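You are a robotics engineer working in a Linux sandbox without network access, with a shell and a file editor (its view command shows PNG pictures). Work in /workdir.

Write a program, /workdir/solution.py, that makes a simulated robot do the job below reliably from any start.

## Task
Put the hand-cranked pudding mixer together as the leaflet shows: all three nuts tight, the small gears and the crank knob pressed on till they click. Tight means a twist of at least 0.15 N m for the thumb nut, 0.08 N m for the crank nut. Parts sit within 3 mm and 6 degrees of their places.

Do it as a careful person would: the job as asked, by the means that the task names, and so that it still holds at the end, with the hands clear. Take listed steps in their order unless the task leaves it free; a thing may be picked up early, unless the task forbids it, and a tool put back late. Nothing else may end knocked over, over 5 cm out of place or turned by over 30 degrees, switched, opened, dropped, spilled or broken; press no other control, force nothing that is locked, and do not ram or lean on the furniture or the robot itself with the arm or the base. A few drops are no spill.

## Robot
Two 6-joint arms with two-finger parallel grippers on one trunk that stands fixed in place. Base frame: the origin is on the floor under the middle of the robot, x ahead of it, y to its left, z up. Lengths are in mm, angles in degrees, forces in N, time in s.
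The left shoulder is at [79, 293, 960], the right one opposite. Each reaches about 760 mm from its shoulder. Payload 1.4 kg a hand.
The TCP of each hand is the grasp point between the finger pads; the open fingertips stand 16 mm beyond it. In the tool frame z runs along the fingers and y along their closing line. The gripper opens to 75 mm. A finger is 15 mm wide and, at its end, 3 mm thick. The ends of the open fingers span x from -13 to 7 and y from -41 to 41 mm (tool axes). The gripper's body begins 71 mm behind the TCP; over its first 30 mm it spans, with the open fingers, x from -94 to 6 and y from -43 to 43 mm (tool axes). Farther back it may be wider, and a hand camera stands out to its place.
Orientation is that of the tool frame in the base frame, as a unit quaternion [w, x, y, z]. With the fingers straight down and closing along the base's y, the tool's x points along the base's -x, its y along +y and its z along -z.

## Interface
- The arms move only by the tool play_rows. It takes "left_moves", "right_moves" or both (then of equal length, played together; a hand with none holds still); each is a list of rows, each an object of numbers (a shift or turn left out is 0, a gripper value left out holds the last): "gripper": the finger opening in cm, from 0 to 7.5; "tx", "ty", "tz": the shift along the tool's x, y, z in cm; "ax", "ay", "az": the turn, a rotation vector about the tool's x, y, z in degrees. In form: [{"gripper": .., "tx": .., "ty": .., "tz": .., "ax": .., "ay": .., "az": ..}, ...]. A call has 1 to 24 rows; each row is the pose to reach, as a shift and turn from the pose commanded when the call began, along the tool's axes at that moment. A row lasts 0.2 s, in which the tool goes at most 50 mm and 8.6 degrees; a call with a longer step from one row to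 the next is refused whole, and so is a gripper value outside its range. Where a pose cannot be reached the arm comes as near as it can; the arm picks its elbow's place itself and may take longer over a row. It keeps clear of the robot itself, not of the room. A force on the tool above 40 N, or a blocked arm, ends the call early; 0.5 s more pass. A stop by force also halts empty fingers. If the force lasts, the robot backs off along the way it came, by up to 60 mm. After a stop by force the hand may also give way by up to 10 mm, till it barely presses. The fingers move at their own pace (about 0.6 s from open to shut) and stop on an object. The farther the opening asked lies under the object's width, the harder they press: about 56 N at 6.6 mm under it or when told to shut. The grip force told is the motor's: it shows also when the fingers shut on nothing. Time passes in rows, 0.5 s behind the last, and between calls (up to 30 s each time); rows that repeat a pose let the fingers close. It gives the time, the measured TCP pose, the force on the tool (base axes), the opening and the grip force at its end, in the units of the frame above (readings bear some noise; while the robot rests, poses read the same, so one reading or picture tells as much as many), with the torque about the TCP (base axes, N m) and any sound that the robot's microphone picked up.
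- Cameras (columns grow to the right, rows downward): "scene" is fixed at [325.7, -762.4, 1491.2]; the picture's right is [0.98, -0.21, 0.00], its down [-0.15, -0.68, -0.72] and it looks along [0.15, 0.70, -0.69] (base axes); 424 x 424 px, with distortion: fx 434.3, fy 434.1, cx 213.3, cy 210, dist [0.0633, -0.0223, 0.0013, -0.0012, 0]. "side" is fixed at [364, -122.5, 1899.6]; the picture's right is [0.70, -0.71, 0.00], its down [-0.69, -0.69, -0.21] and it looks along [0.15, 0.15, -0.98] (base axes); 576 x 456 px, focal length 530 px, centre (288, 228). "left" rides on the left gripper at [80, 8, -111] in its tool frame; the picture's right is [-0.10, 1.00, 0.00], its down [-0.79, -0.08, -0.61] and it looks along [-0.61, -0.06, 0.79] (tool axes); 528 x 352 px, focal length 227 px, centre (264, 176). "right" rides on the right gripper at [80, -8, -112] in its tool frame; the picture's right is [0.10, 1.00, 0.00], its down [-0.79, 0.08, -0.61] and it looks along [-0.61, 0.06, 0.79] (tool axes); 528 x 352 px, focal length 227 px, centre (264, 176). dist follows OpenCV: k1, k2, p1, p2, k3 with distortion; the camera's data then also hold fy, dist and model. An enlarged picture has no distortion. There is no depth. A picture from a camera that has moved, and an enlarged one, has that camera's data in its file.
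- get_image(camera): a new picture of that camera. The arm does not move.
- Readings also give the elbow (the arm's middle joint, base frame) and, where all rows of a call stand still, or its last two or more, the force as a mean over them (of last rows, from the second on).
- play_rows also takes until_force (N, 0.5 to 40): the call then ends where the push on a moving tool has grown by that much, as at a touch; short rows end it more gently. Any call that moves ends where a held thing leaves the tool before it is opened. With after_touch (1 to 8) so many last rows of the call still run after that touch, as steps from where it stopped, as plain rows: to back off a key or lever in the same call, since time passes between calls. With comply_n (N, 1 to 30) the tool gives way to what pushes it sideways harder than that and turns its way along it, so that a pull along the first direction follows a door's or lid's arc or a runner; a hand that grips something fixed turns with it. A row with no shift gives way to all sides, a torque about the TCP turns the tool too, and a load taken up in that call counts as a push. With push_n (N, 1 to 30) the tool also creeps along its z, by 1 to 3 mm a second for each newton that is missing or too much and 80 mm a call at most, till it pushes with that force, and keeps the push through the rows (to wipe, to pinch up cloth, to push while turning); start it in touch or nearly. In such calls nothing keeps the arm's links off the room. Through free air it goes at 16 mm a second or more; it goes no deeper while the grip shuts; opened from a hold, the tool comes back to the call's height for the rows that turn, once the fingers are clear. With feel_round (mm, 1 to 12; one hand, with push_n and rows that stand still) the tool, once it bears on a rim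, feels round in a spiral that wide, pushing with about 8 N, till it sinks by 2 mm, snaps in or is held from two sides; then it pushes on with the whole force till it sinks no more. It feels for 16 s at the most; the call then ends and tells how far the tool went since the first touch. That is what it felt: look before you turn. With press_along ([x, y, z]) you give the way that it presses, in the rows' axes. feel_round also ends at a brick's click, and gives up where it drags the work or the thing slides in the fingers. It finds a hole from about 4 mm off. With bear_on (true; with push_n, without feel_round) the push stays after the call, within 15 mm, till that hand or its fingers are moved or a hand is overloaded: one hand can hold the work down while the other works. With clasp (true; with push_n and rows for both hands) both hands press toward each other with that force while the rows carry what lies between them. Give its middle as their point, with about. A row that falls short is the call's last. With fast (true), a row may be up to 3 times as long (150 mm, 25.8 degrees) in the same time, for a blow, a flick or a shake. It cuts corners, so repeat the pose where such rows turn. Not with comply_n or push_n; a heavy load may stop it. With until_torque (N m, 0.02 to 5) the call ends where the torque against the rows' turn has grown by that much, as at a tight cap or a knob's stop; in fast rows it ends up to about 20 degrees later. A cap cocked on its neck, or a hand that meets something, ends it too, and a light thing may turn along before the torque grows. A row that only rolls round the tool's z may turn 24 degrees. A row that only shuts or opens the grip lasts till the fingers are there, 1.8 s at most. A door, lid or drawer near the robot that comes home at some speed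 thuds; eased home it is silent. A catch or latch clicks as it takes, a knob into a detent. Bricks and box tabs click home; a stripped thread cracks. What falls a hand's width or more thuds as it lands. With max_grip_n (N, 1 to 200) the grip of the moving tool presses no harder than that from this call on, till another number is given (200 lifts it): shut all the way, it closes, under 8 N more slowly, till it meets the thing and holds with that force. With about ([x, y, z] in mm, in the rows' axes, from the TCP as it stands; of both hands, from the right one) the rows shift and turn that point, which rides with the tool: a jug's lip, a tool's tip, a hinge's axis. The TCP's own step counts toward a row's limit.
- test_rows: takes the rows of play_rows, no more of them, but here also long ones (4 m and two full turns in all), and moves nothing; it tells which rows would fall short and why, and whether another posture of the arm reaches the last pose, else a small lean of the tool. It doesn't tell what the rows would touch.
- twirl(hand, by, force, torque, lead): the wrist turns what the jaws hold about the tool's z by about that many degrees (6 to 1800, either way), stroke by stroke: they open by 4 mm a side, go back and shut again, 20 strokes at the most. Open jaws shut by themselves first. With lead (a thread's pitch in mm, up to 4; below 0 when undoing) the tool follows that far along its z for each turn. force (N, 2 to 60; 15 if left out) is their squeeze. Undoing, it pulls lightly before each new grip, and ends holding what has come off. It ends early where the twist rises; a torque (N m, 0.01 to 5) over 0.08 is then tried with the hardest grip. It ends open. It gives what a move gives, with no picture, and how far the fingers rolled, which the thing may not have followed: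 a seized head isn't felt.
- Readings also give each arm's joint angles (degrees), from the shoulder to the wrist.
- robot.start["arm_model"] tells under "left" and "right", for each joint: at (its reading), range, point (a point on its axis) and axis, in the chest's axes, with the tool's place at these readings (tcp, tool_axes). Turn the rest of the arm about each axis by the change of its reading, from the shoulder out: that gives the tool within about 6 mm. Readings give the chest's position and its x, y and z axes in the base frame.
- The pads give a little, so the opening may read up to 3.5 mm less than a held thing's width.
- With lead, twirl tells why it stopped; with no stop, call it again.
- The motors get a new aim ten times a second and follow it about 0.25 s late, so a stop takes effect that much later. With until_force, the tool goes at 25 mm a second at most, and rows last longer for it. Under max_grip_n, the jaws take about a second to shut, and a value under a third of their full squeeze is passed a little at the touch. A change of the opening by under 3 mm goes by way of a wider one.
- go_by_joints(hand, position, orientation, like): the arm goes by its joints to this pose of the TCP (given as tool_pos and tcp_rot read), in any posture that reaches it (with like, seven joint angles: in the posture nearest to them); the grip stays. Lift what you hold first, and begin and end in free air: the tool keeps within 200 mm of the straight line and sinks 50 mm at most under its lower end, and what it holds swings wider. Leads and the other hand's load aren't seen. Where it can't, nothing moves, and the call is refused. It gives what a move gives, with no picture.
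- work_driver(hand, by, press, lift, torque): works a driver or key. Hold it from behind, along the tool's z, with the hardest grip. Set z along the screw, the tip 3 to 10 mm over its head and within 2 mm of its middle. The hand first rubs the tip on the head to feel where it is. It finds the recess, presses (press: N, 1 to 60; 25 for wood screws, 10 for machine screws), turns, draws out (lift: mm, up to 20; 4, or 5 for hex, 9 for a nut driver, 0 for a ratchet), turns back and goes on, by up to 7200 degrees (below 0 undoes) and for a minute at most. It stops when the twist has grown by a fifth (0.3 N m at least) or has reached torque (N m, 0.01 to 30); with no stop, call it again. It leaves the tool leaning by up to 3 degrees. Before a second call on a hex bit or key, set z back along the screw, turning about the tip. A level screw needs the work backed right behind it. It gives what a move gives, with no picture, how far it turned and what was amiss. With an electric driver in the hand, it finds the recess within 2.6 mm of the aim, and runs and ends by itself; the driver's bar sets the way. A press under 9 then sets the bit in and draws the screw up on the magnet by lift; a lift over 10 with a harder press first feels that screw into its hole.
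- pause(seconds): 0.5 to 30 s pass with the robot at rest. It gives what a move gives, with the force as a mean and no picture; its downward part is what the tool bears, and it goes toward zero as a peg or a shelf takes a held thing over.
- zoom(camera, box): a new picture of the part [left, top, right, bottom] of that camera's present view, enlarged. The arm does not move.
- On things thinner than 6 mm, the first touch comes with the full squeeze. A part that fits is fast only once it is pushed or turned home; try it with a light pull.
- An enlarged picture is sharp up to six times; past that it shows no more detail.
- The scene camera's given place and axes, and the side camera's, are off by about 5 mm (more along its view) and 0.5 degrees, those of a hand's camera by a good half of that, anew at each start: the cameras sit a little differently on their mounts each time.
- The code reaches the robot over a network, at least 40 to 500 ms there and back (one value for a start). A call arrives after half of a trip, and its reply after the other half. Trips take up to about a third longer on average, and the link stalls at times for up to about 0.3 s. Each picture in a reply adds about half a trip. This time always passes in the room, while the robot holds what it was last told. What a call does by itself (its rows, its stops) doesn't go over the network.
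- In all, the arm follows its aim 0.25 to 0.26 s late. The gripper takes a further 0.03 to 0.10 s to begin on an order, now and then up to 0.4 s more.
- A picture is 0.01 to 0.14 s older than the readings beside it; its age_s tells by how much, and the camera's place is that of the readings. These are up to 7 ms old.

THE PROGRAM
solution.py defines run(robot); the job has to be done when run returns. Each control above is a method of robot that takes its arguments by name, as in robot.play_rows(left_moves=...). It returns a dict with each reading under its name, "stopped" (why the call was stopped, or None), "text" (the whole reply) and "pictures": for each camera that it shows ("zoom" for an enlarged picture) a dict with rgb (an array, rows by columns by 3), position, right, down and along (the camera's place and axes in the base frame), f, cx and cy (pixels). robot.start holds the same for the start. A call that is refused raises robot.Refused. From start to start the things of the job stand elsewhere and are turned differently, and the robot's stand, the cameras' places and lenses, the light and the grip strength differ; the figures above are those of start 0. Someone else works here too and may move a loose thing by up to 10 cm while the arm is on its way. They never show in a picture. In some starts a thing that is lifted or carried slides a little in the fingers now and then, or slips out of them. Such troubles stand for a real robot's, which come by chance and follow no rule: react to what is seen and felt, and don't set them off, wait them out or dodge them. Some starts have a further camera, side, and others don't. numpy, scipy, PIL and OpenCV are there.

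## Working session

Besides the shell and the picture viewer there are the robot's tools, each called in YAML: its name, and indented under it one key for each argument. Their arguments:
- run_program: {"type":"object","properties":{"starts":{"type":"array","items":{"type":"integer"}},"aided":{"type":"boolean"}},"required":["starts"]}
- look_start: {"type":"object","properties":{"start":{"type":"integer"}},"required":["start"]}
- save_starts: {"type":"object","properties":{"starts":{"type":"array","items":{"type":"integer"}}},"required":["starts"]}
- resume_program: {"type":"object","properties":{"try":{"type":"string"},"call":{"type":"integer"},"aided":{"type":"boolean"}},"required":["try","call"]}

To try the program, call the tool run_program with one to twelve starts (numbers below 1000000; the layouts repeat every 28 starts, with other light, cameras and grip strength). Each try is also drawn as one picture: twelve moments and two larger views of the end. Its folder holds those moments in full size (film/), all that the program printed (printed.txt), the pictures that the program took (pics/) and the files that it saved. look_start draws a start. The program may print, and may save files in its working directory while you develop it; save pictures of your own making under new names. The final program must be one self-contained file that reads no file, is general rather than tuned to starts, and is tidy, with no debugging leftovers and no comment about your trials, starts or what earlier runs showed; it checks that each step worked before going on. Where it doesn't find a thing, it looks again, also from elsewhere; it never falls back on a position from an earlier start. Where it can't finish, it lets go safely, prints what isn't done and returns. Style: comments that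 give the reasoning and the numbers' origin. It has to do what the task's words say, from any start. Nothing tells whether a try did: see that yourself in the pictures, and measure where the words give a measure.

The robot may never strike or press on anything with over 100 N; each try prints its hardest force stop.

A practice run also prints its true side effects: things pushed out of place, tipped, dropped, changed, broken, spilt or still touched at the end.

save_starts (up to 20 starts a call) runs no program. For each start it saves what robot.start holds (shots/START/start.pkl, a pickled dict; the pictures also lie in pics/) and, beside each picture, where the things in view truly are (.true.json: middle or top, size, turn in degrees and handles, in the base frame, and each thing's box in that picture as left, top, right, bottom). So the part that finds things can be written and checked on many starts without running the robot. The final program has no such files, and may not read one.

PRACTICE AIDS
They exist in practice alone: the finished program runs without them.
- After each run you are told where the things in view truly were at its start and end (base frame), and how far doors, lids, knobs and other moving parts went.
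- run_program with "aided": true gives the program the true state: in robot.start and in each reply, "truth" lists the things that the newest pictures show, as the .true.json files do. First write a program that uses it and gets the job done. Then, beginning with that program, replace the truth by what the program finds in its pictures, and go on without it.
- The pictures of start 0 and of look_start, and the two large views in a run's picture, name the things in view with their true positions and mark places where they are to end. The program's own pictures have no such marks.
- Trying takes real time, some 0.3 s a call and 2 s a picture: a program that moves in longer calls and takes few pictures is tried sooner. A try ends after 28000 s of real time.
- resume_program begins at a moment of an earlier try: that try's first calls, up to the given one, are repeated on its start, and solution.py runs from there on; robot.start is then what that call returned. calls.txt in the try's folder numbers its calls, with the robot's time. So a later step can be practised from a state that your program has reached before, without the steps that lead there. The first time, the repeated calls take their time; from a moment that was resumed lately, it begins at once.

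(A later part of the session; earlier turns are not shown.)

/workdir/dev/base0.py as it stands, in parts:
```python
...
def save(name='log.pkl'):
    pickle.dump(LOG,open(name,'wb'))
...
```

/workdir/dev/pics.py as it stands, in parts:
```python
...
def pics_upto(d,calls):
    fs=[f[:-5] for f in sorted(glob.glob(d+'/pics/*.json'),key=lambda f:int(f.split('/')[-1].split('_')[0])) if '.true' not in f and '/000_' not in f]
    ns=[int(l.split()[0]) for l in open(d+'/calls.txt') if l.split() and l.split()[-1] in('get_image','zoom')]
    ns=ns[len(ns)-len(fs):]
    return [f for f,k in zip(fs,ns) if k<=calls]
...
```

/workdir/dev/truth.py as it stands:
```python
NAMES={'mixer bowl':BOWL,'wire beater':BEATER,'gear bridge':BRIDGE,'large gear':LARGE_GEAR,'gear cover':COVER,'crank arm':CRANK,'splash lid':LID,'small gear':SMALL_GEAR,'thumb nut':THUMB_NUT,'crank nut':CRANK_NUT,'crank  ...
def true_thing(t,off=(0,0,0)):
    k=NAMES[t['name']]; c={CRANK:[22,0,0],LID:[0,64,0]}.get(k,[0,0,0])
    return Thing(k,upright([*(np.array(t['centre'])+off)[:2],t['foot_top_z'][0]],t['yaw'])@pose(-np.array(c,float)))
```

```bash
cd /workdir; cat src/70_sight.py
```

```text
# ======================================================================================
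# Finding the things
# ======================================================================================

class Lookout:
    """Knows where the things are, by looking at them."""

    def __init__(self, robot):
        self.robot = robot
        self.arms = [Arm(robot, "left"), Arm(robot, "right")]
        self.things, self.bowl = [], None
        self.mounted = []       # the parts that are on the bowl, and go where it goes
        self.middle = None      # where the bowl first stood
        self.table = None       # the corners of the stretch that is known to be table
        self.furthest = 700.0   # the leaflet stands behind this x
        self.last_seen = None   # where the part that went missing was
        self.lost = set()       # the kinds of which that has happened
        self.must_search = True
        self.busy = None        # the arm that is not parked

    def relief(self, but=(), level=TABLE):
        return Relief([thing for thing in self.things if thing not in but], level)

    def unknown_level(self):
        """What has not been found may stand anywhere, and on a tray: this is how high it reaches."""
        return TABLE + max([kind.height + 8 for kind in self.missing() if kind.handles], default=0)

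    def loose(self):
        return [thing for thing in self.things if thing.kind.handles and thing not in self.mounted]

    def go(self, arm, T, opening=None):
        for other in self.arms:
            if other is not arm:
                self.park(other)
        self.busy = arm
        # Loose things may have been moved unseen, so on a long way an empty hand clears them all.
        tallest = max([thing.kind.height + 10 for thing in self.loose()], default=0)
        far = norm((T - arm.T)[:2, 3]) > 50
        least = max(TABLE + tallest * (far and not arm.held), self.unknown_level() + 12)
        arm.follow(way_to(arm, T, self.relief([arm.held]), least, opening), opening)

    def park(self, arm):
        """Out to the side and high up, clear of the other arm and of the cameras' view."""
        T = pose(arm.linkage.base + [150, 190 * arm.side, 30], facing(50 * arm.side))
        if norm(arm.T[:3, 3] - T[:3, 3]) > 60:
            arm.follow(way_to(arm, T, self.relief([arm.held]), self.unknown_level() + 12))

    def bowl_guesses(self, views):
        """Likely places of the bowl: green patches with its round outline."""
        poses = poses_at(np.arange(250, 850, 6), np.arange(-600, 600, 6), [TABLE], [0])
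        scores = np.zeros(len(poses))
        for view in views:
            points, tangents, weights = view.outline(self.bowl.shape, upright([550, 0, TABLE]))
            wall = np.abs(np.hypot(points[:, 0], points[:, 1]) - 84) < 12
            red, green, blue = view.blurred(1.5).transpose(2, 0, 1) + 10
            mint = ((green > 1.08 * red) & (green > blue)).astype(np.float32)
            mint = cv2.GaussianBlur(mint, (0, 0), 40 * view.scale([550, 0, TABLE]))
            share = sample(mint, view.pixels(poses[:, :3, 3] + 55 * UP))
            outline = view.agreement((points[wall], tangents[wall], weights[wall]), poses, 4, 80)
            scores = np.maximum(scores, (outline + 0.5 * share) * view.shows(poses[:, :3, 3] + 55 * UP))
        return [T for T, _ in peaks(poses, scores, 3, 80)]

    def sight_bowl(self, view, yaw_known):
        """Fit the bowl in a view whose direction may be 9 degrees off."""
        shape, fits = self.bowl.shape, []
        yaws = [0] if yaw_known else range(0, 180, 10)
        swings = np.array([view.T @ pose(R=rot([x, y, 0])) @ inv(view.T)
                           for x in np.arange(-9, 9.1, 0.6) for y in np.arange(-9, 9.1, 0.6)])
        for yaw in yaws:
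            T = self.bowl.T @ upright([0, 0, 0], yaw)
            scores = view.agreement(view.outline(shape, T), swings @ T, 2.5)
            fits += [(score, T) for T, score in peaks(swings @ T, scores, 2, 4)]
        fits = [fit([view], shape, T, [20, 20, 20, 4, 4, 6], reach=reach)
                for _, T in sorted(fits, key=lambda pair: -pair[0])[:4] for reach in (4, 9)]
        best = max(fits, key=lambda found: found.score)
        # The rim's two edges are 3.7 mm apart, and a fit can take one for the other.
        tries = [fit([view], shape, shifted(best.T, 3 * way * axis), [20, 20, 20, 4, 4, 6], reach=2)
                 for axis in view.T[:3, :3].T for way in (-1, 1)]
        return max(tries + [best], key=lambda found: found.score)

    def learn_arms(self):
        """Find the bowl, and learn the arms' errors by seeing it from postures that differ a lot."""
        for arm in self.arms:
            self.park(arm)
        fixed = [View(self.robot.get_image(camera=name)["pictures"][name])
                 for name in ("scene", "side") if name in self.robot.start["pictures"]]
        self.bowl = Thing(BOWL, upright([550, 0, TABLE]))
        guesses, sightings = self.bowl_guesses(fixed), []
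        self.bowl.T = guesses.pop(0)
        for arm in sorted(self.arms, key=lambda arm: norm(arm.linkage.base - self.bowl.T[:3, 3])):
            used, pictures, seen = [], [], 0
            while seen < 6:
                if len(used) > 14:
                    raise Trouble(f"the {arm.name} hand's camera does not find the bowl")
                middle = self.bowl.T[:3, 3] + 50 * UP
                options = viewpoints(arm, middle, (300, 380), self.relief(level=self.unknown_level()), middle[0] + 100)
                if used:
                    T, q, _, _ = max(options, key=lambda o: min(norm((o[1] - q) * [2, 1, 1, 1, 1, 0.5]) for q in used))
                else:
                    T, q, _, _ = min(options, key=lambda o: abs(o[2]) + abs(o[3] - 15))
                used.append(q)
                self.go(arm, T, 75)
                view = arm.picture()
                pictures.append(view)
                found = self.sight_bowl(view, bool(sightings))
                if found.score > 0.45:
                    close = arm.close_up(apply(found.T, self.bowl.shape.corners), 6)
                    arm.compare_mount()
                    found = fit([close], self.bowl.shape, close.T @ inv(view.T) @ found.T, [10, 10, 10, 3, 3, 3])
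                    view = close
                debug("cal", arm.name, q.round(), round(found.score, 2), found.T[:3, 3].round(1))
                if found.score < 0.55:
                    if not sightings and guesses:
                        self.bowl.T, used = guesses.pop(0), []
                    continue
                if not sightings:
                    self.bowl.T = upright([*found.T[:2, 3], TABLE], yaw_of(found.T))
                turn = np.kron(np.eye(2), view.T[:3, :3])
                # Neighbouring edge samples err alike, so a fit is less sure than its sum says.
                covariance = 9 * np.linalg.inv(turn.T @ found.info @ turn + 0.01 * np.eye(6))
                q = arm.linkage.joints(view.told @ inv(arm.told_mount), nearest=True)
                sightings.append((arm, q, inv(view.T) @ found.T, covariance))
                seen += 1
                if seen in (1, 6):
                    score = arm.find_mount(pictures)
                    debug("mount", round(score, 2), gap(arm.mount, arm.told_mount).round(2))
                self.bowl.T, misfits = calibrate(self.arms, sightings, self.bowl.T)
            debug(arm.errors.round(2), np.round(misfits, 1), self.bowl.T[:3, 3].round(1))
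        self.things.append(self.bowl)
        self.middle = self.bowl.T[:3, 3]
        self.furthest = self.middle[0] + 100

    # ---- the table ----

    def on_table(self, point):
        """How far inside the stretch that is known to be table a point lies."""
        return min(*(point[:2] - self.table[0]), *(self.table[1] - point[:2]))

    def missing(self):
        return [kind for kind in (BOWL, TRAY, TUBE) + PARTS
                if sum(thing.kind.part is kind for thing in self.things) < kind.count]

    def lose(self, thing):
        """The thing is not where it was thought to be."""
        self.things = [other for other in self.things if other is not thing]
        self.mounted = [other for other in self.mounted if other is not thing]
        self.last_seen, self.must_search = apply(thing.T, thing.kind.middle), True
        self.lost.add(thing.kind.part)

    def look_from_above(self, point, turn=0.0, distances=(300, 360, 430), arm=None):
        """Bring a hand's camera over a point, turned about so from the arm. Returns the arm, if it can."""
        arm = arm or reach_of(self.arms, point)[0]
        options = viewpoints(arm, point, distances, self.relief([arm.held], self.unknown_level()), self.furthest)
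        if not options:
            return None
        self.go(arm, min(options, key=lambda option: abs(option[2] - turn) + 3 * abs(option[3])
                         + norm((option[0] @ arm.mount)[:3, 3] - point))[0])
        return arm

    def confirm(self, views, guesses):
        """Fit the guessed things in each of the views that show them. Returns their scores: halfway
        between the mean and the best of the views, since something not yet known may hide them in some."""
        fits = [[] for _ in guesses]
        for view in views:
            for thing, found in zip(guesses, fits):
                kind = thing.kind
                outline = apply(thing.T, kind.rim + kind.height / 2 * UP)
                middle = outline.mean(0)
                if unit(view.eye - middle)[2] > 0.45 and view.frames(outline).any() and \
                        view.shows(outline, self.blockers(view, middle)).mean() > (0.6 if kind.extent < 60 else 0.35):
                    found.append((self.search(view, thing, max(7.0, kind.extent / 10), 45 if kind.period <= 90 else 12), view))
        scores = []
        for thing, found in zip(guesses, fits):
            best = max([best for best, _ in found] + [Fit(thing.T)], key=lambda best: best.score)
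            scores.append((best.score + sum(best.score for best, _ in found) / (len(found) + 0.2)) / 2)
            large = thing.kind.extent > 60 and scores[-1] > 0.35
            if large:       # one view may show no more of it than a straight edge
                best = fit([view for _, view in found], thing.shape, best.T, [8, 8, 1, 0.3, 0.3, 3], reach=4)
            thing.T = best.T if lean_of(thing.T) > 2.5 else upright([*best.T[:2, 3], thing.T[2, 3]], yaw_of(best.T))
            if large:
                scores[-1] = (scores[-1] + min(weakest_side(views, thing), 0.7)) / 2
        return scores

    def guesses(self, kinds, views, area, count):
        """The likeliest things of those kinds in an area, so many of each, with their scores. Parts stand on the
        table or on a tray, but one that has been dropped may lie on any flat thing, or in the bowl."""
        level = TABLE + (40 if any(kind in self.lost for kind in kinds) else 6)
        decks = [apply(thing.T, deck) for thing in self.things for deck in thing.shape.decks]
        decks = [deck for deck in decks if deck[:, 2].max() < level]
        charts = [Chart(kind, area, Relief(decks=decks)) for kind in kinds]
        for view in views if charts else ():
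            view = view.without([(thing.shape, thing.T) for thing in self.things], decks)
            for chart in charts:
                chart.add(view)
        return [guess for chart in charts for guess in chart.guesses(count)]

    def ranked(self, views, guesses):
        return sorted(zip(self.confirm(views, guesses), guesses), key=lambda pair: -pair[0])

    def recognise(self, views, area, sure):
        """Add the things not yet found that the views show. The large ones go first: they give the
        height at which the small ones stand, and their edges are then no longer taken for others."""
        for kinds, count in (((TRAY,), 14), ((LID, COVER, BRIDGE), 14), (PARTS + (TUBE,), 20)):
            kinds = [kind for kind in self.missing() if kind in kinds and kind not in self.lost]
            for score, thing in self.ranked(views, [thing for _, thing in self.guesses(kinds, views, area, count)]):
                if score > 0.35 and not any(overlap(thing, other) for other in self.things):
                    debug("  seen", thing.kind.name, round(score, 2), thing.T[:3, 3].round(), round(yaw_of(thing.T)), "" if thing.kind in self.missing() else "SPARE")
                if score > sure and thing.kind in self.missing() and not any(overlap(thing, other) for other in self.things):
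                    self.things.append(thing)

    def lying_anyhow(self, kinds, views, area, count):
        """Guesses at a lost part in each of those stances, flat or leaning on what is under it; best first."""
        guesses, relief = self.guesses(kinds, views, area, count), self.relief()
        guesses = [(score, thing) for score, thing in guesses if self.on_table(apply(thing.T, thing.kind.middle)) > -5]
        leaning = [(score, propped(thing, relief)) for score, thing in guesses]
        guesses += [(score, thing) for score, thing in leaning if lean_of(thing.T) > 2.5]
        scores = self.confirm(views, [thing for _, thing in guesses])
        return [guesses[k][1] for k in np.argsort([-rough - fine for (rough, _), fine in zip(guesses, scores)])]

    def refit(self, views, thing):
        """Fit a guessed part freely, however its teeth may be turned. Returns a score and the part's pose."""
        part, T = thing.kind.part, thing.T @ thing.kind.stance
        shape, blockers = Group([(thing.shape, inv(thing.kind.stance))]), self.blockers(views[0], T[:3, 3])
        spins = np.arange(5) * part.period / 5 if 0 < part.period < 180 else [0]
        fits = [fit(views, shape, T, [4, 4, 4, 5, 5, 5], blockers, 3) for T in spun([T], spins)]
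        T = max(fits, key=lambda found: found.score).T
        # The views disagree by up to 3 mm. A tray's rim bears out the long sides of a nut on edge, but not its ends.
        return np.mean([fit([view], shape, T, [2, 2, 2, 1, 1, 1], blockers, 3.5).weakest for view in views]), T

    def examine(self, part, point, turns=(-50, 50)):
        """Close looks from several sides tell whether a lost part is near that point, and how it lies."""
        views = []
        for turn in turns:
            arm = self.look_from_above(point, turn, (220, 280, 360))
            views += [arm.close_up([point], max(part.extent, part.height / 2) + 35)] if arm else []
        guesses = self.lying_anyhow(stances(part, True), views, (point[:2, None] + [-35, 35]).ravel(), 2)
        score, T = max((self.refit(views, thing) for thing in guesses[:20]), key=lambda pair: pair[0], default=(0, None))
        debug("examine", part.name, point.round(), round(score, 2))
        if score < 0.34:
            return False
        thing = as_it_lies(part, T)
        rim = apply(thing.T, thing.kind.rim)
        floor = self.relief().under(rim.mean(0))
        if np.abs(rim[:, 2] - floor).max() < 4:     # within the fit's error, it lies flat
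            thing.T = upright([*thing.T[:2, 3], floor], yaw_of(thing.T))
        self.things.append(thing)
        debug("EXAMINED", part.name, round(lean_of(T)), round(score, 2), truth_of(self, thing))
        return True

    def recover(self, part, views, area, examined):
        """Examine the three likeliest places of a lost part; a place gets a second chance from other sides."""
        points = []
        for thing in self.lying_anyhow(stances(part), views, area, 8):
            point = apply(thing.T, thing.kind.middle)
            times = sum(kind is part and norm(point - other) < 25 for kind, other in examined)
            if times < 2 and len(points) < 3 and all(norm(point - other) > 30 for other in points):
                points.append(point)
                examined.append((part, point))
                if self.examine(part, point, (0, -100, 100) if times else (-50, 50)):
                    return

    def find_missing(self):
        """Look round where a part was last seen, then all over the table, then again from other sides."""
        # The table is 1.2 m wide, with the bowl near its middle; no hand reaches beyond x = 800.
        table = [np.array([x, self.middle[1] + y, TABLE]) for k, y in enumerate((400, 190, -20, -230, -440))
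                 for x in (370, 480, 590, 700)[::1 if k % 2 else -1]]
        area = [230, 800, self.middle[1] - 660, self.middle[1] + 640]
        rounds = [([point + [0, aside, 0] for point in table], turn, area, sure)
                  for aside, turn, sure in ((0, 0, 0.5), (90, 50, 0.47), (-70, -50, 0.42))]
        if self.last_seen is not None:
            x, y, _ = self.last_seen
            near = [np.array([x + 75 * k, y, TABLE]) for k in (-1, 0, 1)]
            rounds[:0] = [(near, turn, [x - 170, x + 170, y - 170, y + 170], 0.55) for turn in (0, 50)]
        views, examined = [], []
        for points, turn, area, sure in rounds:
            if not any(kind.handles for kind in self.missing()):
                break
            for point in points:
                arm = self.look_from_above(point, turn)
                views += [arm.overview()] if arm else []
            self.recognise(views, area, sure)
            for part in self.missing():
                if part in self.lost:
                    self.recover(part, views, area, examined)
            if self.table is None:
                self.table = table_bounds(views, self.things)
        self.last_seen, self.must_search = None, False

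    # ---- close looks ----

    def blockers(self, view, point, but=()):
        """The (shape, pose) of the things that may stand between the camera and a point."""
        found, sight = [], (point - view.eye)[:2]
        for thing in self.things:
            if thing not in but and not any(thing is arm.held for arm in self.arms):
                offset = (thing.T[:3, 3] - view.eye)[:2]
                nearest = sight * np.clip(offset @ sight / (sight @ sight), 0, 1)
                if norm(offset - nearest) < np.abs(thing.shape.corners[:, :2]).max() + 70:
                    found.append((thing.shape, thing.T))
        return found

    def search(self, view, thing, radius, swing=12.0, but=()):
        """The best fit of a standing thing within `radius` mm and `swing` degrees of its pose."""
        x, y, z = thing.T[:3, 3]
        blockers = self.blockers(view, thing.T[:3, 3], [thing, *but])
        extent = np.abs(thing.shape.corners[:, :2]).max()
        swing, step = min(swing, thing.kind.period / 2), max(1.0, radius / 12)
        steps = np.arange(-radius, radius + 0.1, step)
        yaws = np.linspace(-swing, swing, 2 * math.ceil(math.radians(swing) * extent / step / 1.5) + 1)
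        T = settled(thing.T)
        poses = poses_at(x + steps, y + steps, [z], yaws) @ pose(R=T[:3, :3])
        scores = view.agreement(view.outline(thing.shape, T, blockers), poses, 0.7 * step)
        spread = [4, 4, *((3, 2, 2) if lean_of(T) > 2.5 else (1.2, 0.4, 0.4)), 6 if thing.kind.period else 0.01]
        fits = [fit([view], thing.shape, T, spread, blockers, reach=1.5 * step) for T, _ in peaks(poses, scores, 2, 3)]
        return max(fits + [Fit(thing.T)], key=lambda found: found.score)

    def look_at(self, arm, thing, radius=7.0):
        """A close look at a standing thing from where the hand is."""
        view = arm.close_up(apply(thing.T, thing.shape.corners), radius + 2)
        found = self.search(view, thing, radius)
        debug("look", thing.kind.name, round(found.score, 2), gap(found.T, thing.T))
        if found.score > 0.45:
            thing.T = found.T if lean_of(thing.T) > 2.5 else levelled(found.T)
        return found.score > 0.45

    def mixer(self):
        """The bowl with what is firm on it, as one thing."""
        mixer = Thing(BOWL, self.bowl.T)
        mixer.shape = Group([(thing.shape, inv(self.bowl.T) @ thing.T) for thing in self.firm()])
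        return mixer

    def firm(self):
        """The beaters wobble, the small gears turn, and so does a nut until it is tight."""
        return [self.bowl] + [thing for thing in self.mounted
                              if thing.tight or thing.kind not in (BEATER, SMALL_GEAR, THUMB_NUT, CRANK_NUT)]

    def shift_mixer(self, T):
        for thing in self.mounted:
            thing.T = T @ inv(self.bowl.T) @ thing.T
        self.bowl.T = T

    def sight_mixer(self, views, searches=(0, 12)):
        """Fit the mixer where it is thought to be (0), or else at its best place within so many mm."""
        mixer, members = self.mixer(), self.firm()
        blockers = self.blockers(views[0], mixer.T[:3, 3], members)
        for radius in searches:
            # Its foot grips the table alike all round, so it turns by about a degree for each mm that it slides.
            T = self.search(views[0], mixer, radius, min(radius + 3, 90), members).T if radius else mixer.T
            # The bare bowl shows its turn by the ears alone; while they are hidden, the last value stands.
            ears = apply(T, [[x, y, 89] for x in (-124, 124) for y in (-17, 17)])
            shows_turn = views[0].shows(ears, blockers).any() or any(thing.kind is BRIDGE for thing in members)
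            level = upright([*T[:2, 3], TABLE], yaw_of(T if shows_turn else mixer.T))
            # It stands level on the table, give or take the arm's own 2 mm and 0.6 degrees. Those are
            # taken five times finer, since neighbouring edge samples err alike and so count too much.
            found = fit(views, mixer.shape, T, [4, 4, 0.4, 0.12, 0.12, 2 if shows_turn else 0.01], blockers, 4, level)
            debug("mixer", radius, round(found.score, 2), gap(found.T, self.bowl.T), found.T[2, 3].round(1), shows_turn)
            if found.score > 0.4 and abs(found.T[2, 3] - TABLE) < 8 and lean_of(found.T) < 3:
                self.shift_mixer(found.T)
                return True
        return False

    def find_mixer(self):
        """Look at the mixer from above, and search for it if it has moved. Returns the arm that looks."""
        for turn, distance in ((0, 340), (50, 380), (-50, 380), (0, 260)):
            arm = self.look_from_above(self.bowl.T[:3, 3] + 80 * UP, turn, (distance, distance - 50),
                                       self.busy if self.busy.held else None)
            if arm:
                view = arm.close_up(apply(self.bowl.T, self.bowl.shape.corners), 15)
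                if self.sight_mixer([view], [12]) or self.sight_mixer([arm.picture()], [120]):
                    return arm
        raise Trouble("the bowl is not to be found")

    def sight_held(self, arm, view):
        """Measure how the part lies in the fingers. It can only slide and turn in the plane between them."""
        tool, shape = view.T @ inv(arm.mount), arm.held.shape
        blockers = [(other, inv(tool) @ T) for other, T in self.blockers(view, tool[:3, 3])]
        blockers.append((finger_shape(arm.opening + 1.6, edges=False), np.eye(4)))
        view, spread = view.moved(arm.mount), [1, 1, 1, 2, 2, 2]
        best = fit([view], shape, arm.hold, spread, blockers)
        pads, poses = pose([0, 0, 10]), []
        for turn in np.arange(-32, 33, 4):
            turned = pads @ pose(R=rot([0, turn, 0])) @ inv(pads) @ arm.hold
            poses.append(poses_at(np.arange(-12, 13, 2), [0], np.arange(-10, 21, 2), [0]) @ turned)
        poses = np.concatenate(poses)
        scores = view.agreement(view.outline(shape, arm.hold, blockers), poses, 1.2)
        for T, _ in peaks(poses, scores, 3, 3):
            slid = fit([view], shape, T, [3, 1, 3, 2, 4, 4], blockers, 3)
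            slid = fit([view], shape, slid.T, spread, blockers)
            # A fit can gain by hiding the edges that speak against it, so it must also show as many.
            if slid.score > max(best.score + 0.08, 0.45) and slid.score * slid.seen > best.score * best.seen:
                best = slid
        debug("held", round(best.score, 2), gap(best.T, arm.hold), arm.opening)
        if best.score > 0.4:
            arm.hold = best.T
        return best.score > 0.25
```

```bash
cd /workdir; grep -n -B6 -A8 "^shut.* 24\.8 " runs/042_start36/debug.txt | cut -c1-200; grep -n "tray" runs/042_start36/printed.txt | head; grep -h -A12 -B3 "crank arm" runs/04*/debug.txt | grep "^shut" | awk '{print $(NF-1)}' | sort -n | tr '\n' ' '
```

```text
299-  height -0.2 [-0.   0.6 -0.5] y-18 t0
300-== STATE thumbnut2t call 604 t 1614
301-FETCH small gear [ 379. -370.  724.] right 20 4.2 0.2
302-look small gear 0.68 [ 0.62 -0.27 -0.35 -0.17  0.04 -0.07]
303-down [ 0.43  0.43 -1.29 -0.17 -0.23  0.09]
304-look small gear 0.66 [ 0.05  0.54 -0.12 -0.17  0.16 -0.05]
305:shut [ 0.69 -0.93 -1.57 -0.09 -0.23  0.22] 24.8 54.9
306-held 0.51 [-0.67  1.38 -0.3   1.49  0.38  2.91] 24.8
307-held 0.6 [ 0.63 -0.63  8.83 -4.29 -0.38 -1.39] 22.0
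308-mixer 0 0.07 [ 0.74 -1.71 -0.74 -0.21  0.23 -1.66] 720.5 True
309-mixer 12 0.08 [ -4.81  -0.63  -1.47  -0.03  -0.12 -13.94] 719.8 True
310-TROUBLE the bowl is not where it was
311-== STATE trouble1 call 619 t 1661
312-   truth: mixer bowl [396.0, 130.0, 776.0] y-130.0 t0; small gear [619.0, -261.0, 728.0] y17.0 t0; small gear [402.0, 33.0, 839.0] y145.0 t3
313-held 0.56 [ 0.07  0.03 -0.07 -0.09  0.14 -0.04] 22.0
6.5 6.5 6.6 17.9 18.2 21.8 22.1 22.1 22.1 22.2 22.4 22.4 22.4 22.4 22.5 22.6 22.8 22.8 24.4 24.5 24.7 24.7 24.8 25.2 25.7 25.7 27.3 27.4 28.1 28.2 28.2 28.2 28.2 28.3 58.4 58.5 
```

```bash
cd /workdir; cat src/50_arm.py src/68_detect.py
```

```text
# ======================================================================================
# An arm: where it truly is by its readings, its moves and its camera
# ======================================================================================

class Trouble(Exception):
    """A step did not go as it should."""


def between(A, B, pace):
    """Even steps from pose A to pose B, each of at most `pace` mm and 7.4 degrees: the 24 rows of
    a call then stay under half a turn."""
    step = gap(B, A)
    count = max(1, math.ceil(max(norm(step[:3]) / pace, norm(step[3:]) / 7.4)))
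    return [nudged(A, step * (k + 1) / count) for k in range(count)]


class Arm:
    """Poses are true ones in the table's frame, unless they are called `read` or `aim`."""

    # What lies between readings and truth: shift (mm) and tilt of the arm's base, the joints'
    # offsets, their sag per N m of gravity, a turn of the tool (degrees). The first row is the
    # usual value on this type of arm, the second how much it varies.
    USUAL = np.array([0, 0, 0, 0, -0.8, 0, 0, 0, 0, 0, 0, 0, 0, 0.03, 0.02, 0.3, 0.85, 0, 0, 0, 0.0])
    VARIES = np.array([12, 6, 5, 0.3, 0.35, 0.01, 0.7, 0.7, 1, 3, 2.5, 3.5, 0.01, 0.02, 0.08, 0.12, 0.3, 0.01,
                       0.15, 0.1, 0.01])
    PLAY = np.array([0.11, 0.05, 0.04, 0.04, 0.06, 0.06])       # slack in the joints, degrees

    def __init__(self, robot, name):
        self.robot, self.name = robot, name
        model, chest = robot.start["arm_model"][name], np.round(robot.start["chest position"])
        self.linkage = Linkage(chest + [*model["point"][0][:2], model["point"][1][2]])
        self.side = 1 if name == "left" else -1
        self.errors = self.USUAL.copy()
        self.take(robot.start)
        self.aim, self.lag, self.tries, self.adrift = self.read, np.zeros(6), 0, False
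        self.told_mounts = [inv(self.read) @ camera_pose(robot.start["pictures"][name])]
        self.mount = self.told_mount = self.told_mounts[0]      # the camera in the tool's frame
        self.camera = View(robot.start["pictures"][name])
        self.held = self.hold = self.grip = None        # the thing in the fingers, its pose there, the Grip
        self.clicked = False

    def take(self, reply):
        w, x, y, z = reply[self.name + "_tcp_rot"]
        self.read = pose(reply[self.name + "_tool_pos"], Rotation.from_quat([x, y, z, w]).as_matrix())
        self.opening = reply[self.name + "_grip_width"]
        self.force = np.array(reply[self.name + "_contact_force"], float)
        self.reply = reply

    def call(self, control, **arguments):
        try:
            self.take(getattr(self.robot, control)(**arguments))
        except self.robot.Refused as refusal:
            raise Trouble(f"the robot refused a move: {refusal}") from None
        self.clicked |= bool(re.search(r"heard.*(snap|click)", self.reply["text"]))
        return self.reply

    # ---- readings and truth ----

    def base_error(self):
        return nudged(pose(self.linkage.base), self.errors[:6]) @ pose(-self.linkage.base)

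    def model(self, q, point=None):
        """The true pose at the joint readings q. Given a point that rides with the tool, also
        how it shifts and turns with each of the errors."""
        weight = self.linkage.weight(q)
        T, points, axes = self.linkage.chain(q + self.errors[6:12] + self.errors[12:18] * weight)
        B = self.base_error()
        T = B @ T @ pose(R=rot(self.errors[18:]))
        if point is None:
            return T
        points = np.r_[[B[:3] @ [*self.linkage.base, 1]] * 3, apply(B, points), [T[:3, 3]] * 3]
        axes = np.r_[np.eye(3), axes @ B[:3, :3].T, T[:3, :3].T]
        turns = np.c_[np.radians(np.cross(axes, point - points)), axes].T
        return T, np.c_[np.eye(6)[:, :3], turns[:, :9], turns[:, 3:9] * weight, turns[:, 9:]]

    def truly(self, read):
        return self.model(self.linkage.joints(read, nearest=True))

    @property
    def T(self):
        return self.truly(self.read)

    def joints_for(self, T, spare=2.0):
        """The joint readings at which the tool is truly at T; None if it can't get there."""
        q = self.linkage.joints(inv(self.base_error()) @ T @ pose(R=rot(-self.errors[18:])), spare < 0)
        if q is None:
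            return None
        read = q - self.errors[6:12] - self.errors[12:18] * self.linkage.weight(q)
        return read if min(self.linkage.spare(q), self.linkage.spare(read)) > spare else None

    def reading_for(self, T):
        q = self.joints_for(T, spare=0.0)
        if q is None:
            raise Trouble(f"the {self.name} arm can't reach {T[:3, 3].round()}")
        return self.linkage.chain(q)[0]

    # ---- moves ----

    def play(self, aims, opening=None, after=0, **options):
        """Play poses (as read) as rows, with that opening `after` so many of them. Returns why the
        robot stopped early, if it did."""
        for first in range(0, len(aims), 24):
            rows = []
            for aim in aims[first:first + 24]:
                step = inv(self.aim) @ aim
                numbers = np.r_[step[:3, 3] / 10, rot_vector(step)].round(4).tolist()
                rows.append(dict(zip(("tx", "ty", "tz", "ax", "ay", "az"), numbers)))
                if opening is not None and first + len(rows) > after:
                    rows[-1]["gripper"] = float(opening) / 10
            reply = self.call("play_rows", **{self.name + "_moves": rows}, **options)
            stopped = reply["stopped"]
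            if "as far as the arm can" in reply["text"] or norm(gap(aim, self.read)[:3]) > 45:
                stopped = stopped or "a row fell short"
            # After a stop, or when the robot has steered by itself, only the reading tells the aim.
            self.aim = aim
            if stopped or "push_n" in options:
                self.aim, self.lag, self.tries, self.adrift = self.read, np.zeros(6), 0, True
            if stopped:
                return stopped
        return None

    def settle(self):
        """In free air the tool rests on its aim, which a load at the last stop may have hidden."""
        if self.adrift:
            self.aim, self.lag, self.tries, self.adrift = self.read, np.zeros(6), 0, False

    def line(self, aim, pace=30.0):
        """Rows from the present aim straight to another, `pace` mm or 7.4 degrees at a time."""
        return between(self.aim, aim, pace)

    def follow(self, legs, opening=None, paces=(25, 44, 25)):
        """Go along lists of joint readings, waiting a row after each so as not to cut the corner.
        The fingers move only once the first leg has taken them clear."""
        self.settle()
        aims, self.lag, self.tries, ends = [self.aim], np.zeros(6), 0, []
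        for leg, pace in zip(legs, paces):
            poses = [self.linkage.chain(q)[0] for q in leg]
            if len(between(poses[0], poses[-1], 1.0)) > 1 or leg is legs[-1]:
                for T, after in zip(poses, poses[1:] + [None]):
                    if after is None or len(between(aims[-1], after, pace)) > 1:
                        aims += between(aims[-1], T, pace)
                aims.append(aims[-1])
            ends.append(len(aims) - 1)
        stopped = self.play(aims[1:], opening, ends[0])
        if stopped:
            raise Trouble(f"the {self.name} arm was stopped on its way: {stopped}")

    def aim_for(self, T):
        return nudged(self.reading_for(T), -self.lag)

    def move(self, T, pace=30.0, opening=None, **options):
        return self.play(self.line(self.aim_for(T), pace), opening, **options)

    def approach(self, T, times=1, away=np.zeros(3)):
        """Come down on pose T from just above and aside.

        Friction and play leave the tool a few millimetres off its aim, but always by the same
        `lag`, give or take half a millimetre, when it comes the same way. So each try improves
        the mean of that lag, and the move may go on straight down without a swerve."""
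        self.settle()
        aside = unit(np.cross(UP, T[:3, 3] - self.linkage.base))
        aside = away + (aside if aside @ away >= 0 else -aside)
        for _ in range(times):
            aim = self.aim_for(T)
            via = shifted(aim, 5 * UP + 2.5 * aside)
            stopped = self.play(self.line(via, 12) + [via, shifted(aim, 2.5 * UP), aim])
            if stopped:
                raise Trouble(f"the {self.name} arm was stopped: {stopped}")
            self.tries += 1
            self.lag = self.lag + (gap(self.read, aim) - self.lag) / min(self.tries, 4)

    def rest(self, seconds=0.5):
        self.call("pause", seconds=seconds)

    # ---- the camera ----

    def cover(self):
        """What rides with the camera and hides its view."""
        back = inv(self.mount)
        hand = [(finger_shape(self.opening, edges=False), back)]
        return hand + ([(self.held.shape, back @ self.hold)] if self.held else [])

    def close_up(self, points, margin):
        """A view enlarged round the points, with `margin` mm to spare."""
        self.camera.T = self.T @ self.mount
        return self.picture(self.camera.frame(points, margin))

    def overview(self):
        """The upper half of the picture, which the fingers leave free, at twice the size."""
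        width, height = (self.camera.size // 2).tolist()
        view, beside = (self.picture([left, 0, left + width, height]) for left in (0, width))
        view.rgb, view.size = np.hstack([view.rgb, beside.rgb]), view.size * [2, 1]
        return view

    def picture(self, box=None):
        if box is None:
            picture = self.robot.get_image(camera=self.name)["pictures"][self.name]
        else:
            picture = self.robot.zoom(camera=self.name, box=box)["pictures"]["zoom"]
        # The arm creeps after a move, and the picture's own data tell where to.
        self.told_camera = camera_pose(picture)
        self.read = self.told_camera @ inv(self.told_mount)
        return View(picture, self.T @ self.mount, self.cover())

    def compare_mount(self):
        """Straight after a picture at rest: learn where the readings put the camera on the tool."""
        self.rest()
        self.told_mounts.append(inv(self.read) @ self.told_camera)
        steps = [gap(T, self.told_mounts[0]) for T in self.told_mounts]
        self.told_mount = nudged(self.told_mounts[0], np.median(steps, 0))

    def find_mount(self, views):
        """The camera sits some millimetres off its told place; the open fingers show by how much."""
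        views = [view.moved(self.told_mount) for view in views]
        fingers, spread = finger_shape(self.opening), [3, 3, 3.5, 0.25, 0.25, 0.25]
        fits = [fit(views, fingers, pose([x, y, 0]), spread, reach=3, anchor=np.eye(4))
                for x in (-4, 0, 4) for y in (-4, 0, 4)]
        best = max(fits, key=lambda found: found.score)
        self.mount = inv(best.T) @ self.told_mount
        return best.score


def calibrate(arms, sightings, T):
    """Fit the arms' errors, and the pose T of one upright thing, to sightings of that thing.

    A sighting is (arm, joint readings, the thing's pose in the camera's frame, its covariance
    there). Returns the thing's pose and how many standard deviations each sighting is off."""
    size = len(Arm.USUAL)
    weights = np.ones(len(sightings))
    for _ in range(6):
        H = np.diag(np.r_[np.tile(Arm.VARIES ** -2, len(arms)), 1e-4, 1e-4, 1e-4])
        b = H @ np.r_[np.concatenate([Arm.USUAL - arm.errors for arm in arms]), 0, 0, 0]
        misfits = []
        for (arm, q, seen, covariance), weight in zip(sightings, weights):
            tool, rates = arm.model(q, T[:3, 3])
            camera = tool @ arm.mount
            turn, slack = np.kron(np.eye(2), camera[:3, :3]), rates[:, 6:12] * Arm.PLAY
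            info = np.linalg.inv(turn @ covariance @ turn.T + slack @ slack.T)
            J = np.zeros((6, len(b)))
            J[:, arms.index(arm) * size:][:, :size] = rates
            J[:, -3:] = -np.eye(6)[:, [0, 1, 5]]
            miss = gap(T, camera @ seen)
            H += weight * J.T @ info @ J
            b += weight * J.T @ info @ miss
            misfits.append(math.sqrt(miss @ info @ miss / 6))
        step = np.linalg.solve(H, b)
        for k, arm in enumerate(arms):
            arm.errors = arm.errors + step[k * size:][:size]
        T = nudged(T, np.r_[step[-3:-1], 0, 0, 0, step[-1]])
        if norm(step) < 3:      # once it has closed in, let outliers count less
            weights = 1 / (1 + (np.array(misfits) / 2.5) ** 2)
    return T, misfits


# ======================================================================================
# Where in some views a kind of thing may stand
# ======================================================================================

@functools.lru_cache(None)
def usual_outline(kind, azimuth, slant):
    """The edges, about the kind's middle, that show from a camera's usual distance in that direction.

    Their weights are dealt into columns by the way they run in the picture: a mere line then
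    agrees with one column only."""
    R = rot([0, 0, azimuth]) @ rot([0, slant, 0])
    eye = kind.middle + 330 * R @ UP
    points, tangents, weights = kind.shape.edges(eye)
    shown = np.flatnonzero(~kind.shape.hides(eye, points))
    ways = np.round(np.arctan2(tangents @ R[:, 1], tangents @ R[:, 0]) / (math.pi / 4)) % 4
    columns = [shown[ways[shown] == way] for way in range(4)]
    columns = [some for some in columns if weights[some].sum() > 0.09 * weights[shown].sum()]
    rows = [some[np.linspace(0, len(some) - 1, 64 // len(columns)).astype(int)] for some in columns]
    dealt = np.kron(np.eye(len(rows)), np.ones((len(rows[0]), 1)))
    rows = np.concatenate(rows)
    return [part.astype(np.float32) for part in (points[rows] - kind.middle, tangents[rows], dealt * weights[rows, None])]


def standing_out(view, middles, kind):
    """How much (0 to 1) a squat part there would differ in colour from all round it, the same way."""
    scales = view.f / view.local(middles)[:, 2]
    pixels, rays = view.pixels(middles)[:, None], scales[:, None, None] * ring(1, 12)
    inner, outer = (sample(view.blurred(2.5), pixels + radius * rays) + 12
                    for radius in (0.55 * kind.extent, math.hypot(kind.extent, kind.height / 2) + 5))
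    steps = np.log(inner / outer)
    steps -= 0.6 * brightness(steps)[..., None]     # shadows alter the brightness, and hardly the hue
    alike = np.sort(np.einsum("ijk,ik->ij", steps, unit(np.einsum("ijk->ik", steps))), 1)[:, 2].clip(0)
    return alike / (alike + 0.25)


class Chart:
    """How well a kind's outline agrees with some views, at upright poses all over an area (x0, x1, y0, y1)."""

    def __init__(self, kind, area, floors):
        self.kind, self.step = kind, 10.0 if kind is TRAY else float(np.clip(kind.extent / 8, 2.5, 6.5))
        turns = math.ceil(math.radians(kind.period) * kind.extent / self.step / 1.5) if kind.period > 60 else 1
        self.yaws = np.arange(turns) * kind.period / turns
        grid = np.meshgrid(np.arange(*area[:2], self.step), np.arange(*area[2:], self.step), [0.0], indexing="ij")
        self.places = np.stack(grid, -1).reshape(-1, 3)
        self.places[:, 2] = floors.under(self.places)
        self.total = np.zeros((turns, *grid[0].shape[:2]), np.float32)
        self.count = np.zeros(len(self.places))

    def add(self, view):
        """Take in a view in which the known things are blotted out."""
        kind, middles = self.kind, self.places + self.kind.height / 2 * UP
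        sights = unit(view.eye - middles)
        near = np.flatnonzero((sights[:, 2] > 0.47) & (sights @ view.T[:3, 2] < -0.5))
        free = np.zeros(len(near))
        for aside in at_height(ring(0.6 * kind.extent, 5), 0):
            u, v = view.pixels(middles[near] + aside).T
            inside = (u >= 0) & (u < view.size[0]) & (v >= 0) & (v < view.size[1])
            free[inside] += view.free[v[inside].astype(int), u[inside].astype(int)] / 5
        shown = near[free > (0.5 if kind.extent < 60 else 0.3)]
        # Places that are seen from nearly the same direction share one outline.
        azimuths = np.round(np.degrees(np.arctan2(sights[shown, 1], sights[shown, 0])) / 20).astype(int) % 18
        groups = azimuths + 18 * np.round(np.degrees(np.arccos(sights[shown, 2])) / 12).astype(int)
        scores = np.zeros((len(self.yaws), len(middles)), np.float32)
        for group in np.unique(groups).tolist():
            members = shown[groups == group]
            poses = np.tile(np.eye(4), (len(members), 1, 1))
            poses[:, :3, 3] = self.places[members]
            for k, yaw in enumerate(self.yaws):
                poses[:, :3, :3] = rot([0, 0, yaw])
                edges = usual_outline(kind, round(group - yaw / 20) % 18 * 20, group // 18 * 12)
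                scores[k, members] = np.exp(np.log(np.maximum(view.agreement(edges, poses, 0.6 * self.step), 0.02)).mean(1))
        if kind.period <= 60 and len(shown):
            scores[0, shown] += 0.5 * standing_out(view, middles[shown], kind)
        # The views disagree by some millimetres, so each may have its best place a little aside.
        square = np.ones((2 * round(3.5 / self.step) + 1,) * 2, np.uint8)
        for total, layer in zip(self.total, scores.reshape(self.total.shape)):
            total += cv2.dilate(layer, square)
        self.count += cv2.dilate(scores[0].reshape(self.total.shape[1:]), square).ravel() > 0

    def guesses(self, count):
        """Things at the best poses. A tray is nearly square, and the ends of a part on its side are much
        alike, so these are also tried the other way round."""
        total = self.total.reshape(len(self.yaws), -1)
        poses = np.tile(np.eye(4), (len(self.places), 1, 1))
        poses[:, :3, 3] = self.places
        poses[:, :3, :3] = np.array([rot([0, 0, yaw]) for yaw in self.yaws])[total.argmax(0)]
        best = peaks(poses, total.max(0) / (self.count + 0.7), count, max(12.0, 0.15 * self.kind.extent))
        spins = (0, 90) if self.kind is TRAY else (0, 180) if 0 < self.kind.lean < 135 else (0,)
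        return [(score, Thing(self.kind, turned @ pose(-self.kind.middle))) for T, score in best for turned in spun([T], spins)]


def propped(thing, relief):
    """The same thing where it would come to rest on what is under it: on the plane that is lowest at its middle."""
    middle, points = apply(thing.T, thing.kind.middle), apply(thing.T, thing.kind.points)
    rows = np.c_[(points - middle)[:, :2], np.ones(len(points))]
    *slope, rise = linprog([0, 0, 1], -rows, points[:, 2] - relief.under(points), bounds=[(-0.4, 0.4)] * 2 + [(None, None)]).x
    step = np.r_[rise * UP, np.degrees(np.arctan([slope[1], -slope[0], 0]))]
    return Thing(thing.kind, nudged(thing.T @ pose(thing.kind.middle), step) @ pose(-thing.kind.middle))


def weakest_side(views, thing):
    """How well the views bear out that one of a large thing's four sides which they bear out least.
    Straight edges are all about, and two or three of them may well happen to fit."""
    sums, half = np.zeros((2, 4)), np.abs(thing.kind.rim - thing.kind.middle).max(0)[:2]
    for view in views:
        points, tangents, weights = view.outline(thing.shape, thing.T)
        x, y = ((points - thing.kind.middle)[:, :2] / half).T
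        dealt = np.c_[x > 0.7, x < -0.7, y > 0.7, y < -0.7] * weights[:, None]
        if len(points) >= 8:
            sums += dealt.sum(0) * np.r_[view.agreement((points, tangents, dealt), thing.T[None], 2.5, 2000), np.ones((1, 4))]
    return float(((sums[0] + 0.5) / (sums[1] + 5)).min())


def table_bounds(views, things):
    """The box (low corner, high corner) that is known to be table. The robot stands square to it.

    Its edges at the front and the sides are the first strong lines beyond all that stands on it."""
    middles = np.array([apply(thing.T, thing.kind.middle) for thing in things])
    bounds = np.array([middles.min(0), middles.max(0)])[:, :2]
    known, steps = [(thing.shape, thing.T) for thing in things], np.arange(4, 400, 2.0)
    for side, axis in ((0, 0), (0, 1), (1, 1)):
        out, along = np.eye(3)[axis] * (2 * side - 1), np.eye(3)[1 - axis]
        points = np.linspace(*bounds[:, 1 - axis], 120)[:, None] * along + bounds[side, axis] * abs(out) + TABLE * UP
        poses = np.array([pose(step * out) for step in steps])
        scores = sum(view.without(known).agreement((points, np.tile(along, (120, 1)), np.ones(120)), poses, 2) for view in views)
        debug("EDGE", side, axis, round(scores.max(), 2), bounds[side, axis] + out[axis] * steps[np.argmax(scores > 0.8 * scores.max())], np.sort(scores[np.abs(steps - steps[scores.argmax()]) > 15])[-1].round(2))
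        if scores.max() > 0.5:
            bounds[side, axis] += out[axis] * steps[np.argmax(scores > 0.8 * scores.max())]
    return bounds


def overlap(a, b):
    """Whether two things can't both be there. Anything may stand on a tray."""
    if (a.kind is TRAY) != (b.kind is TRAY) or norm((a.T - b.T)[:2, 3]) > 400:
        return False
    outlines = [apply(thing.T, thing.kind.rim)[:, :2].astype(np.float32) for thing in (a, b)]
    outlines = [cv2.convexHull(outline) for outline in outlines]
    return cv2.intersectConvexConvex(*outlines)[0] > 0.25 * min(map(cv2.contourArea, outlines))
```

```bash
cd /workdir; cat > /tmp/v.py <<'E'
exec(open('/workdir/dev/pics.py').read())
d='/workdir/runs/042_start36'
fs=pics_upto(d,622)[-6:]
print(fs)
ims=[Image.open(f+'.png').convert('RGB') for f in fs]
o=Image.new('RGB',(528*3,352*2))
for k,i in enumerate(ims): o.paste(i,((k%3)*528,(k//3)*352))
o.save('/tmp/a.png')
E
OMP_NUM_THREADS=1 python3 /tmp/v.py; sed -n 313,330p runs/042_start36/debug.txt | cut -c1-300; tail -20 runs/042_start36/printed.txt | cut -c1-300
```

```text
['/workdir/runs/042_start36/pics/664_zoom', '/workdir/runs/042_start36/pics/667_zoom', '/workdir/runs/042_start36/pics/670_zoom', '/workdir/runs/042_start36/pics/674_right', '/workdir/runs/042_start36/pics/675_zoom', '/workdir/runs/042_start36/pics/678_zoom']
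held 0.56 [ 0.07  0.03 -0.07 -0.09  0.14 -0.04] 22.0
put [-0.63 -0.07 -1.21 -0.15  0.1  -0.17] [-1.6  2.2  6.1]
look small gear 0.64 [-0.36 -0.06  0.04 -0.01 -0.01 -0.1 ]
mixer 12 0.06 [  4.11  -5.98  -0.8    0.06   0.42 -13.75] 720.5 True
mixer 120 0.68 [-16.53  64.17  -0.94  -0.23   0.2  -21.21] 720.3 True
WORKPLACE 0.2 [399. 130. 720.] [379.  85. 720.] 50 []
mixer 0 0.64 [-0.17 -0.79 -0.26  0.2   0.1   0.05] 720.1 True
rim 3.8 [ 0.53  0.49  1.02  0.44 -0.21  0.43]
slid 3.8 [ 3.3  5.3 -0.4] [10.74 13.18  2.51  1.95 -0.96 -1.53]
mixer 12 0.73 [ 4.94  5.45 -1.82 -0.13  0.12 -5.19] 720.7 True
BOWL [15.67 18.63  0.68 -0.13  0.12 -6.73]
FETCH small gear [ 379. -460.  720.] right 10 2.1 0.2
look small gear 0.6 [-0.31  0.2  -0.82 -0.19  0.11 -0.05]
down [-0.14 -0.21 -0.23 -0.13 -0.07  0.1 ]
look small gear 0.57 [-0.08  0.35  0.23 -0.03  0.13  0.07]
shut [-0.45 -1.07 -0.97 -0.03 -0.09  0.22] 21.8 55.3
held 0.58 [-1.46  0.06 -0.51 -0.02  0.49 -0.63] 21.8
held 0.62 [ 0.11  0.01 -0.1  -0.17  0.09 -0.1 ] 21.8
Trying again: the bowl is not where it was.
Trying again: the cover is not where it was.
The mixer is put together.
```

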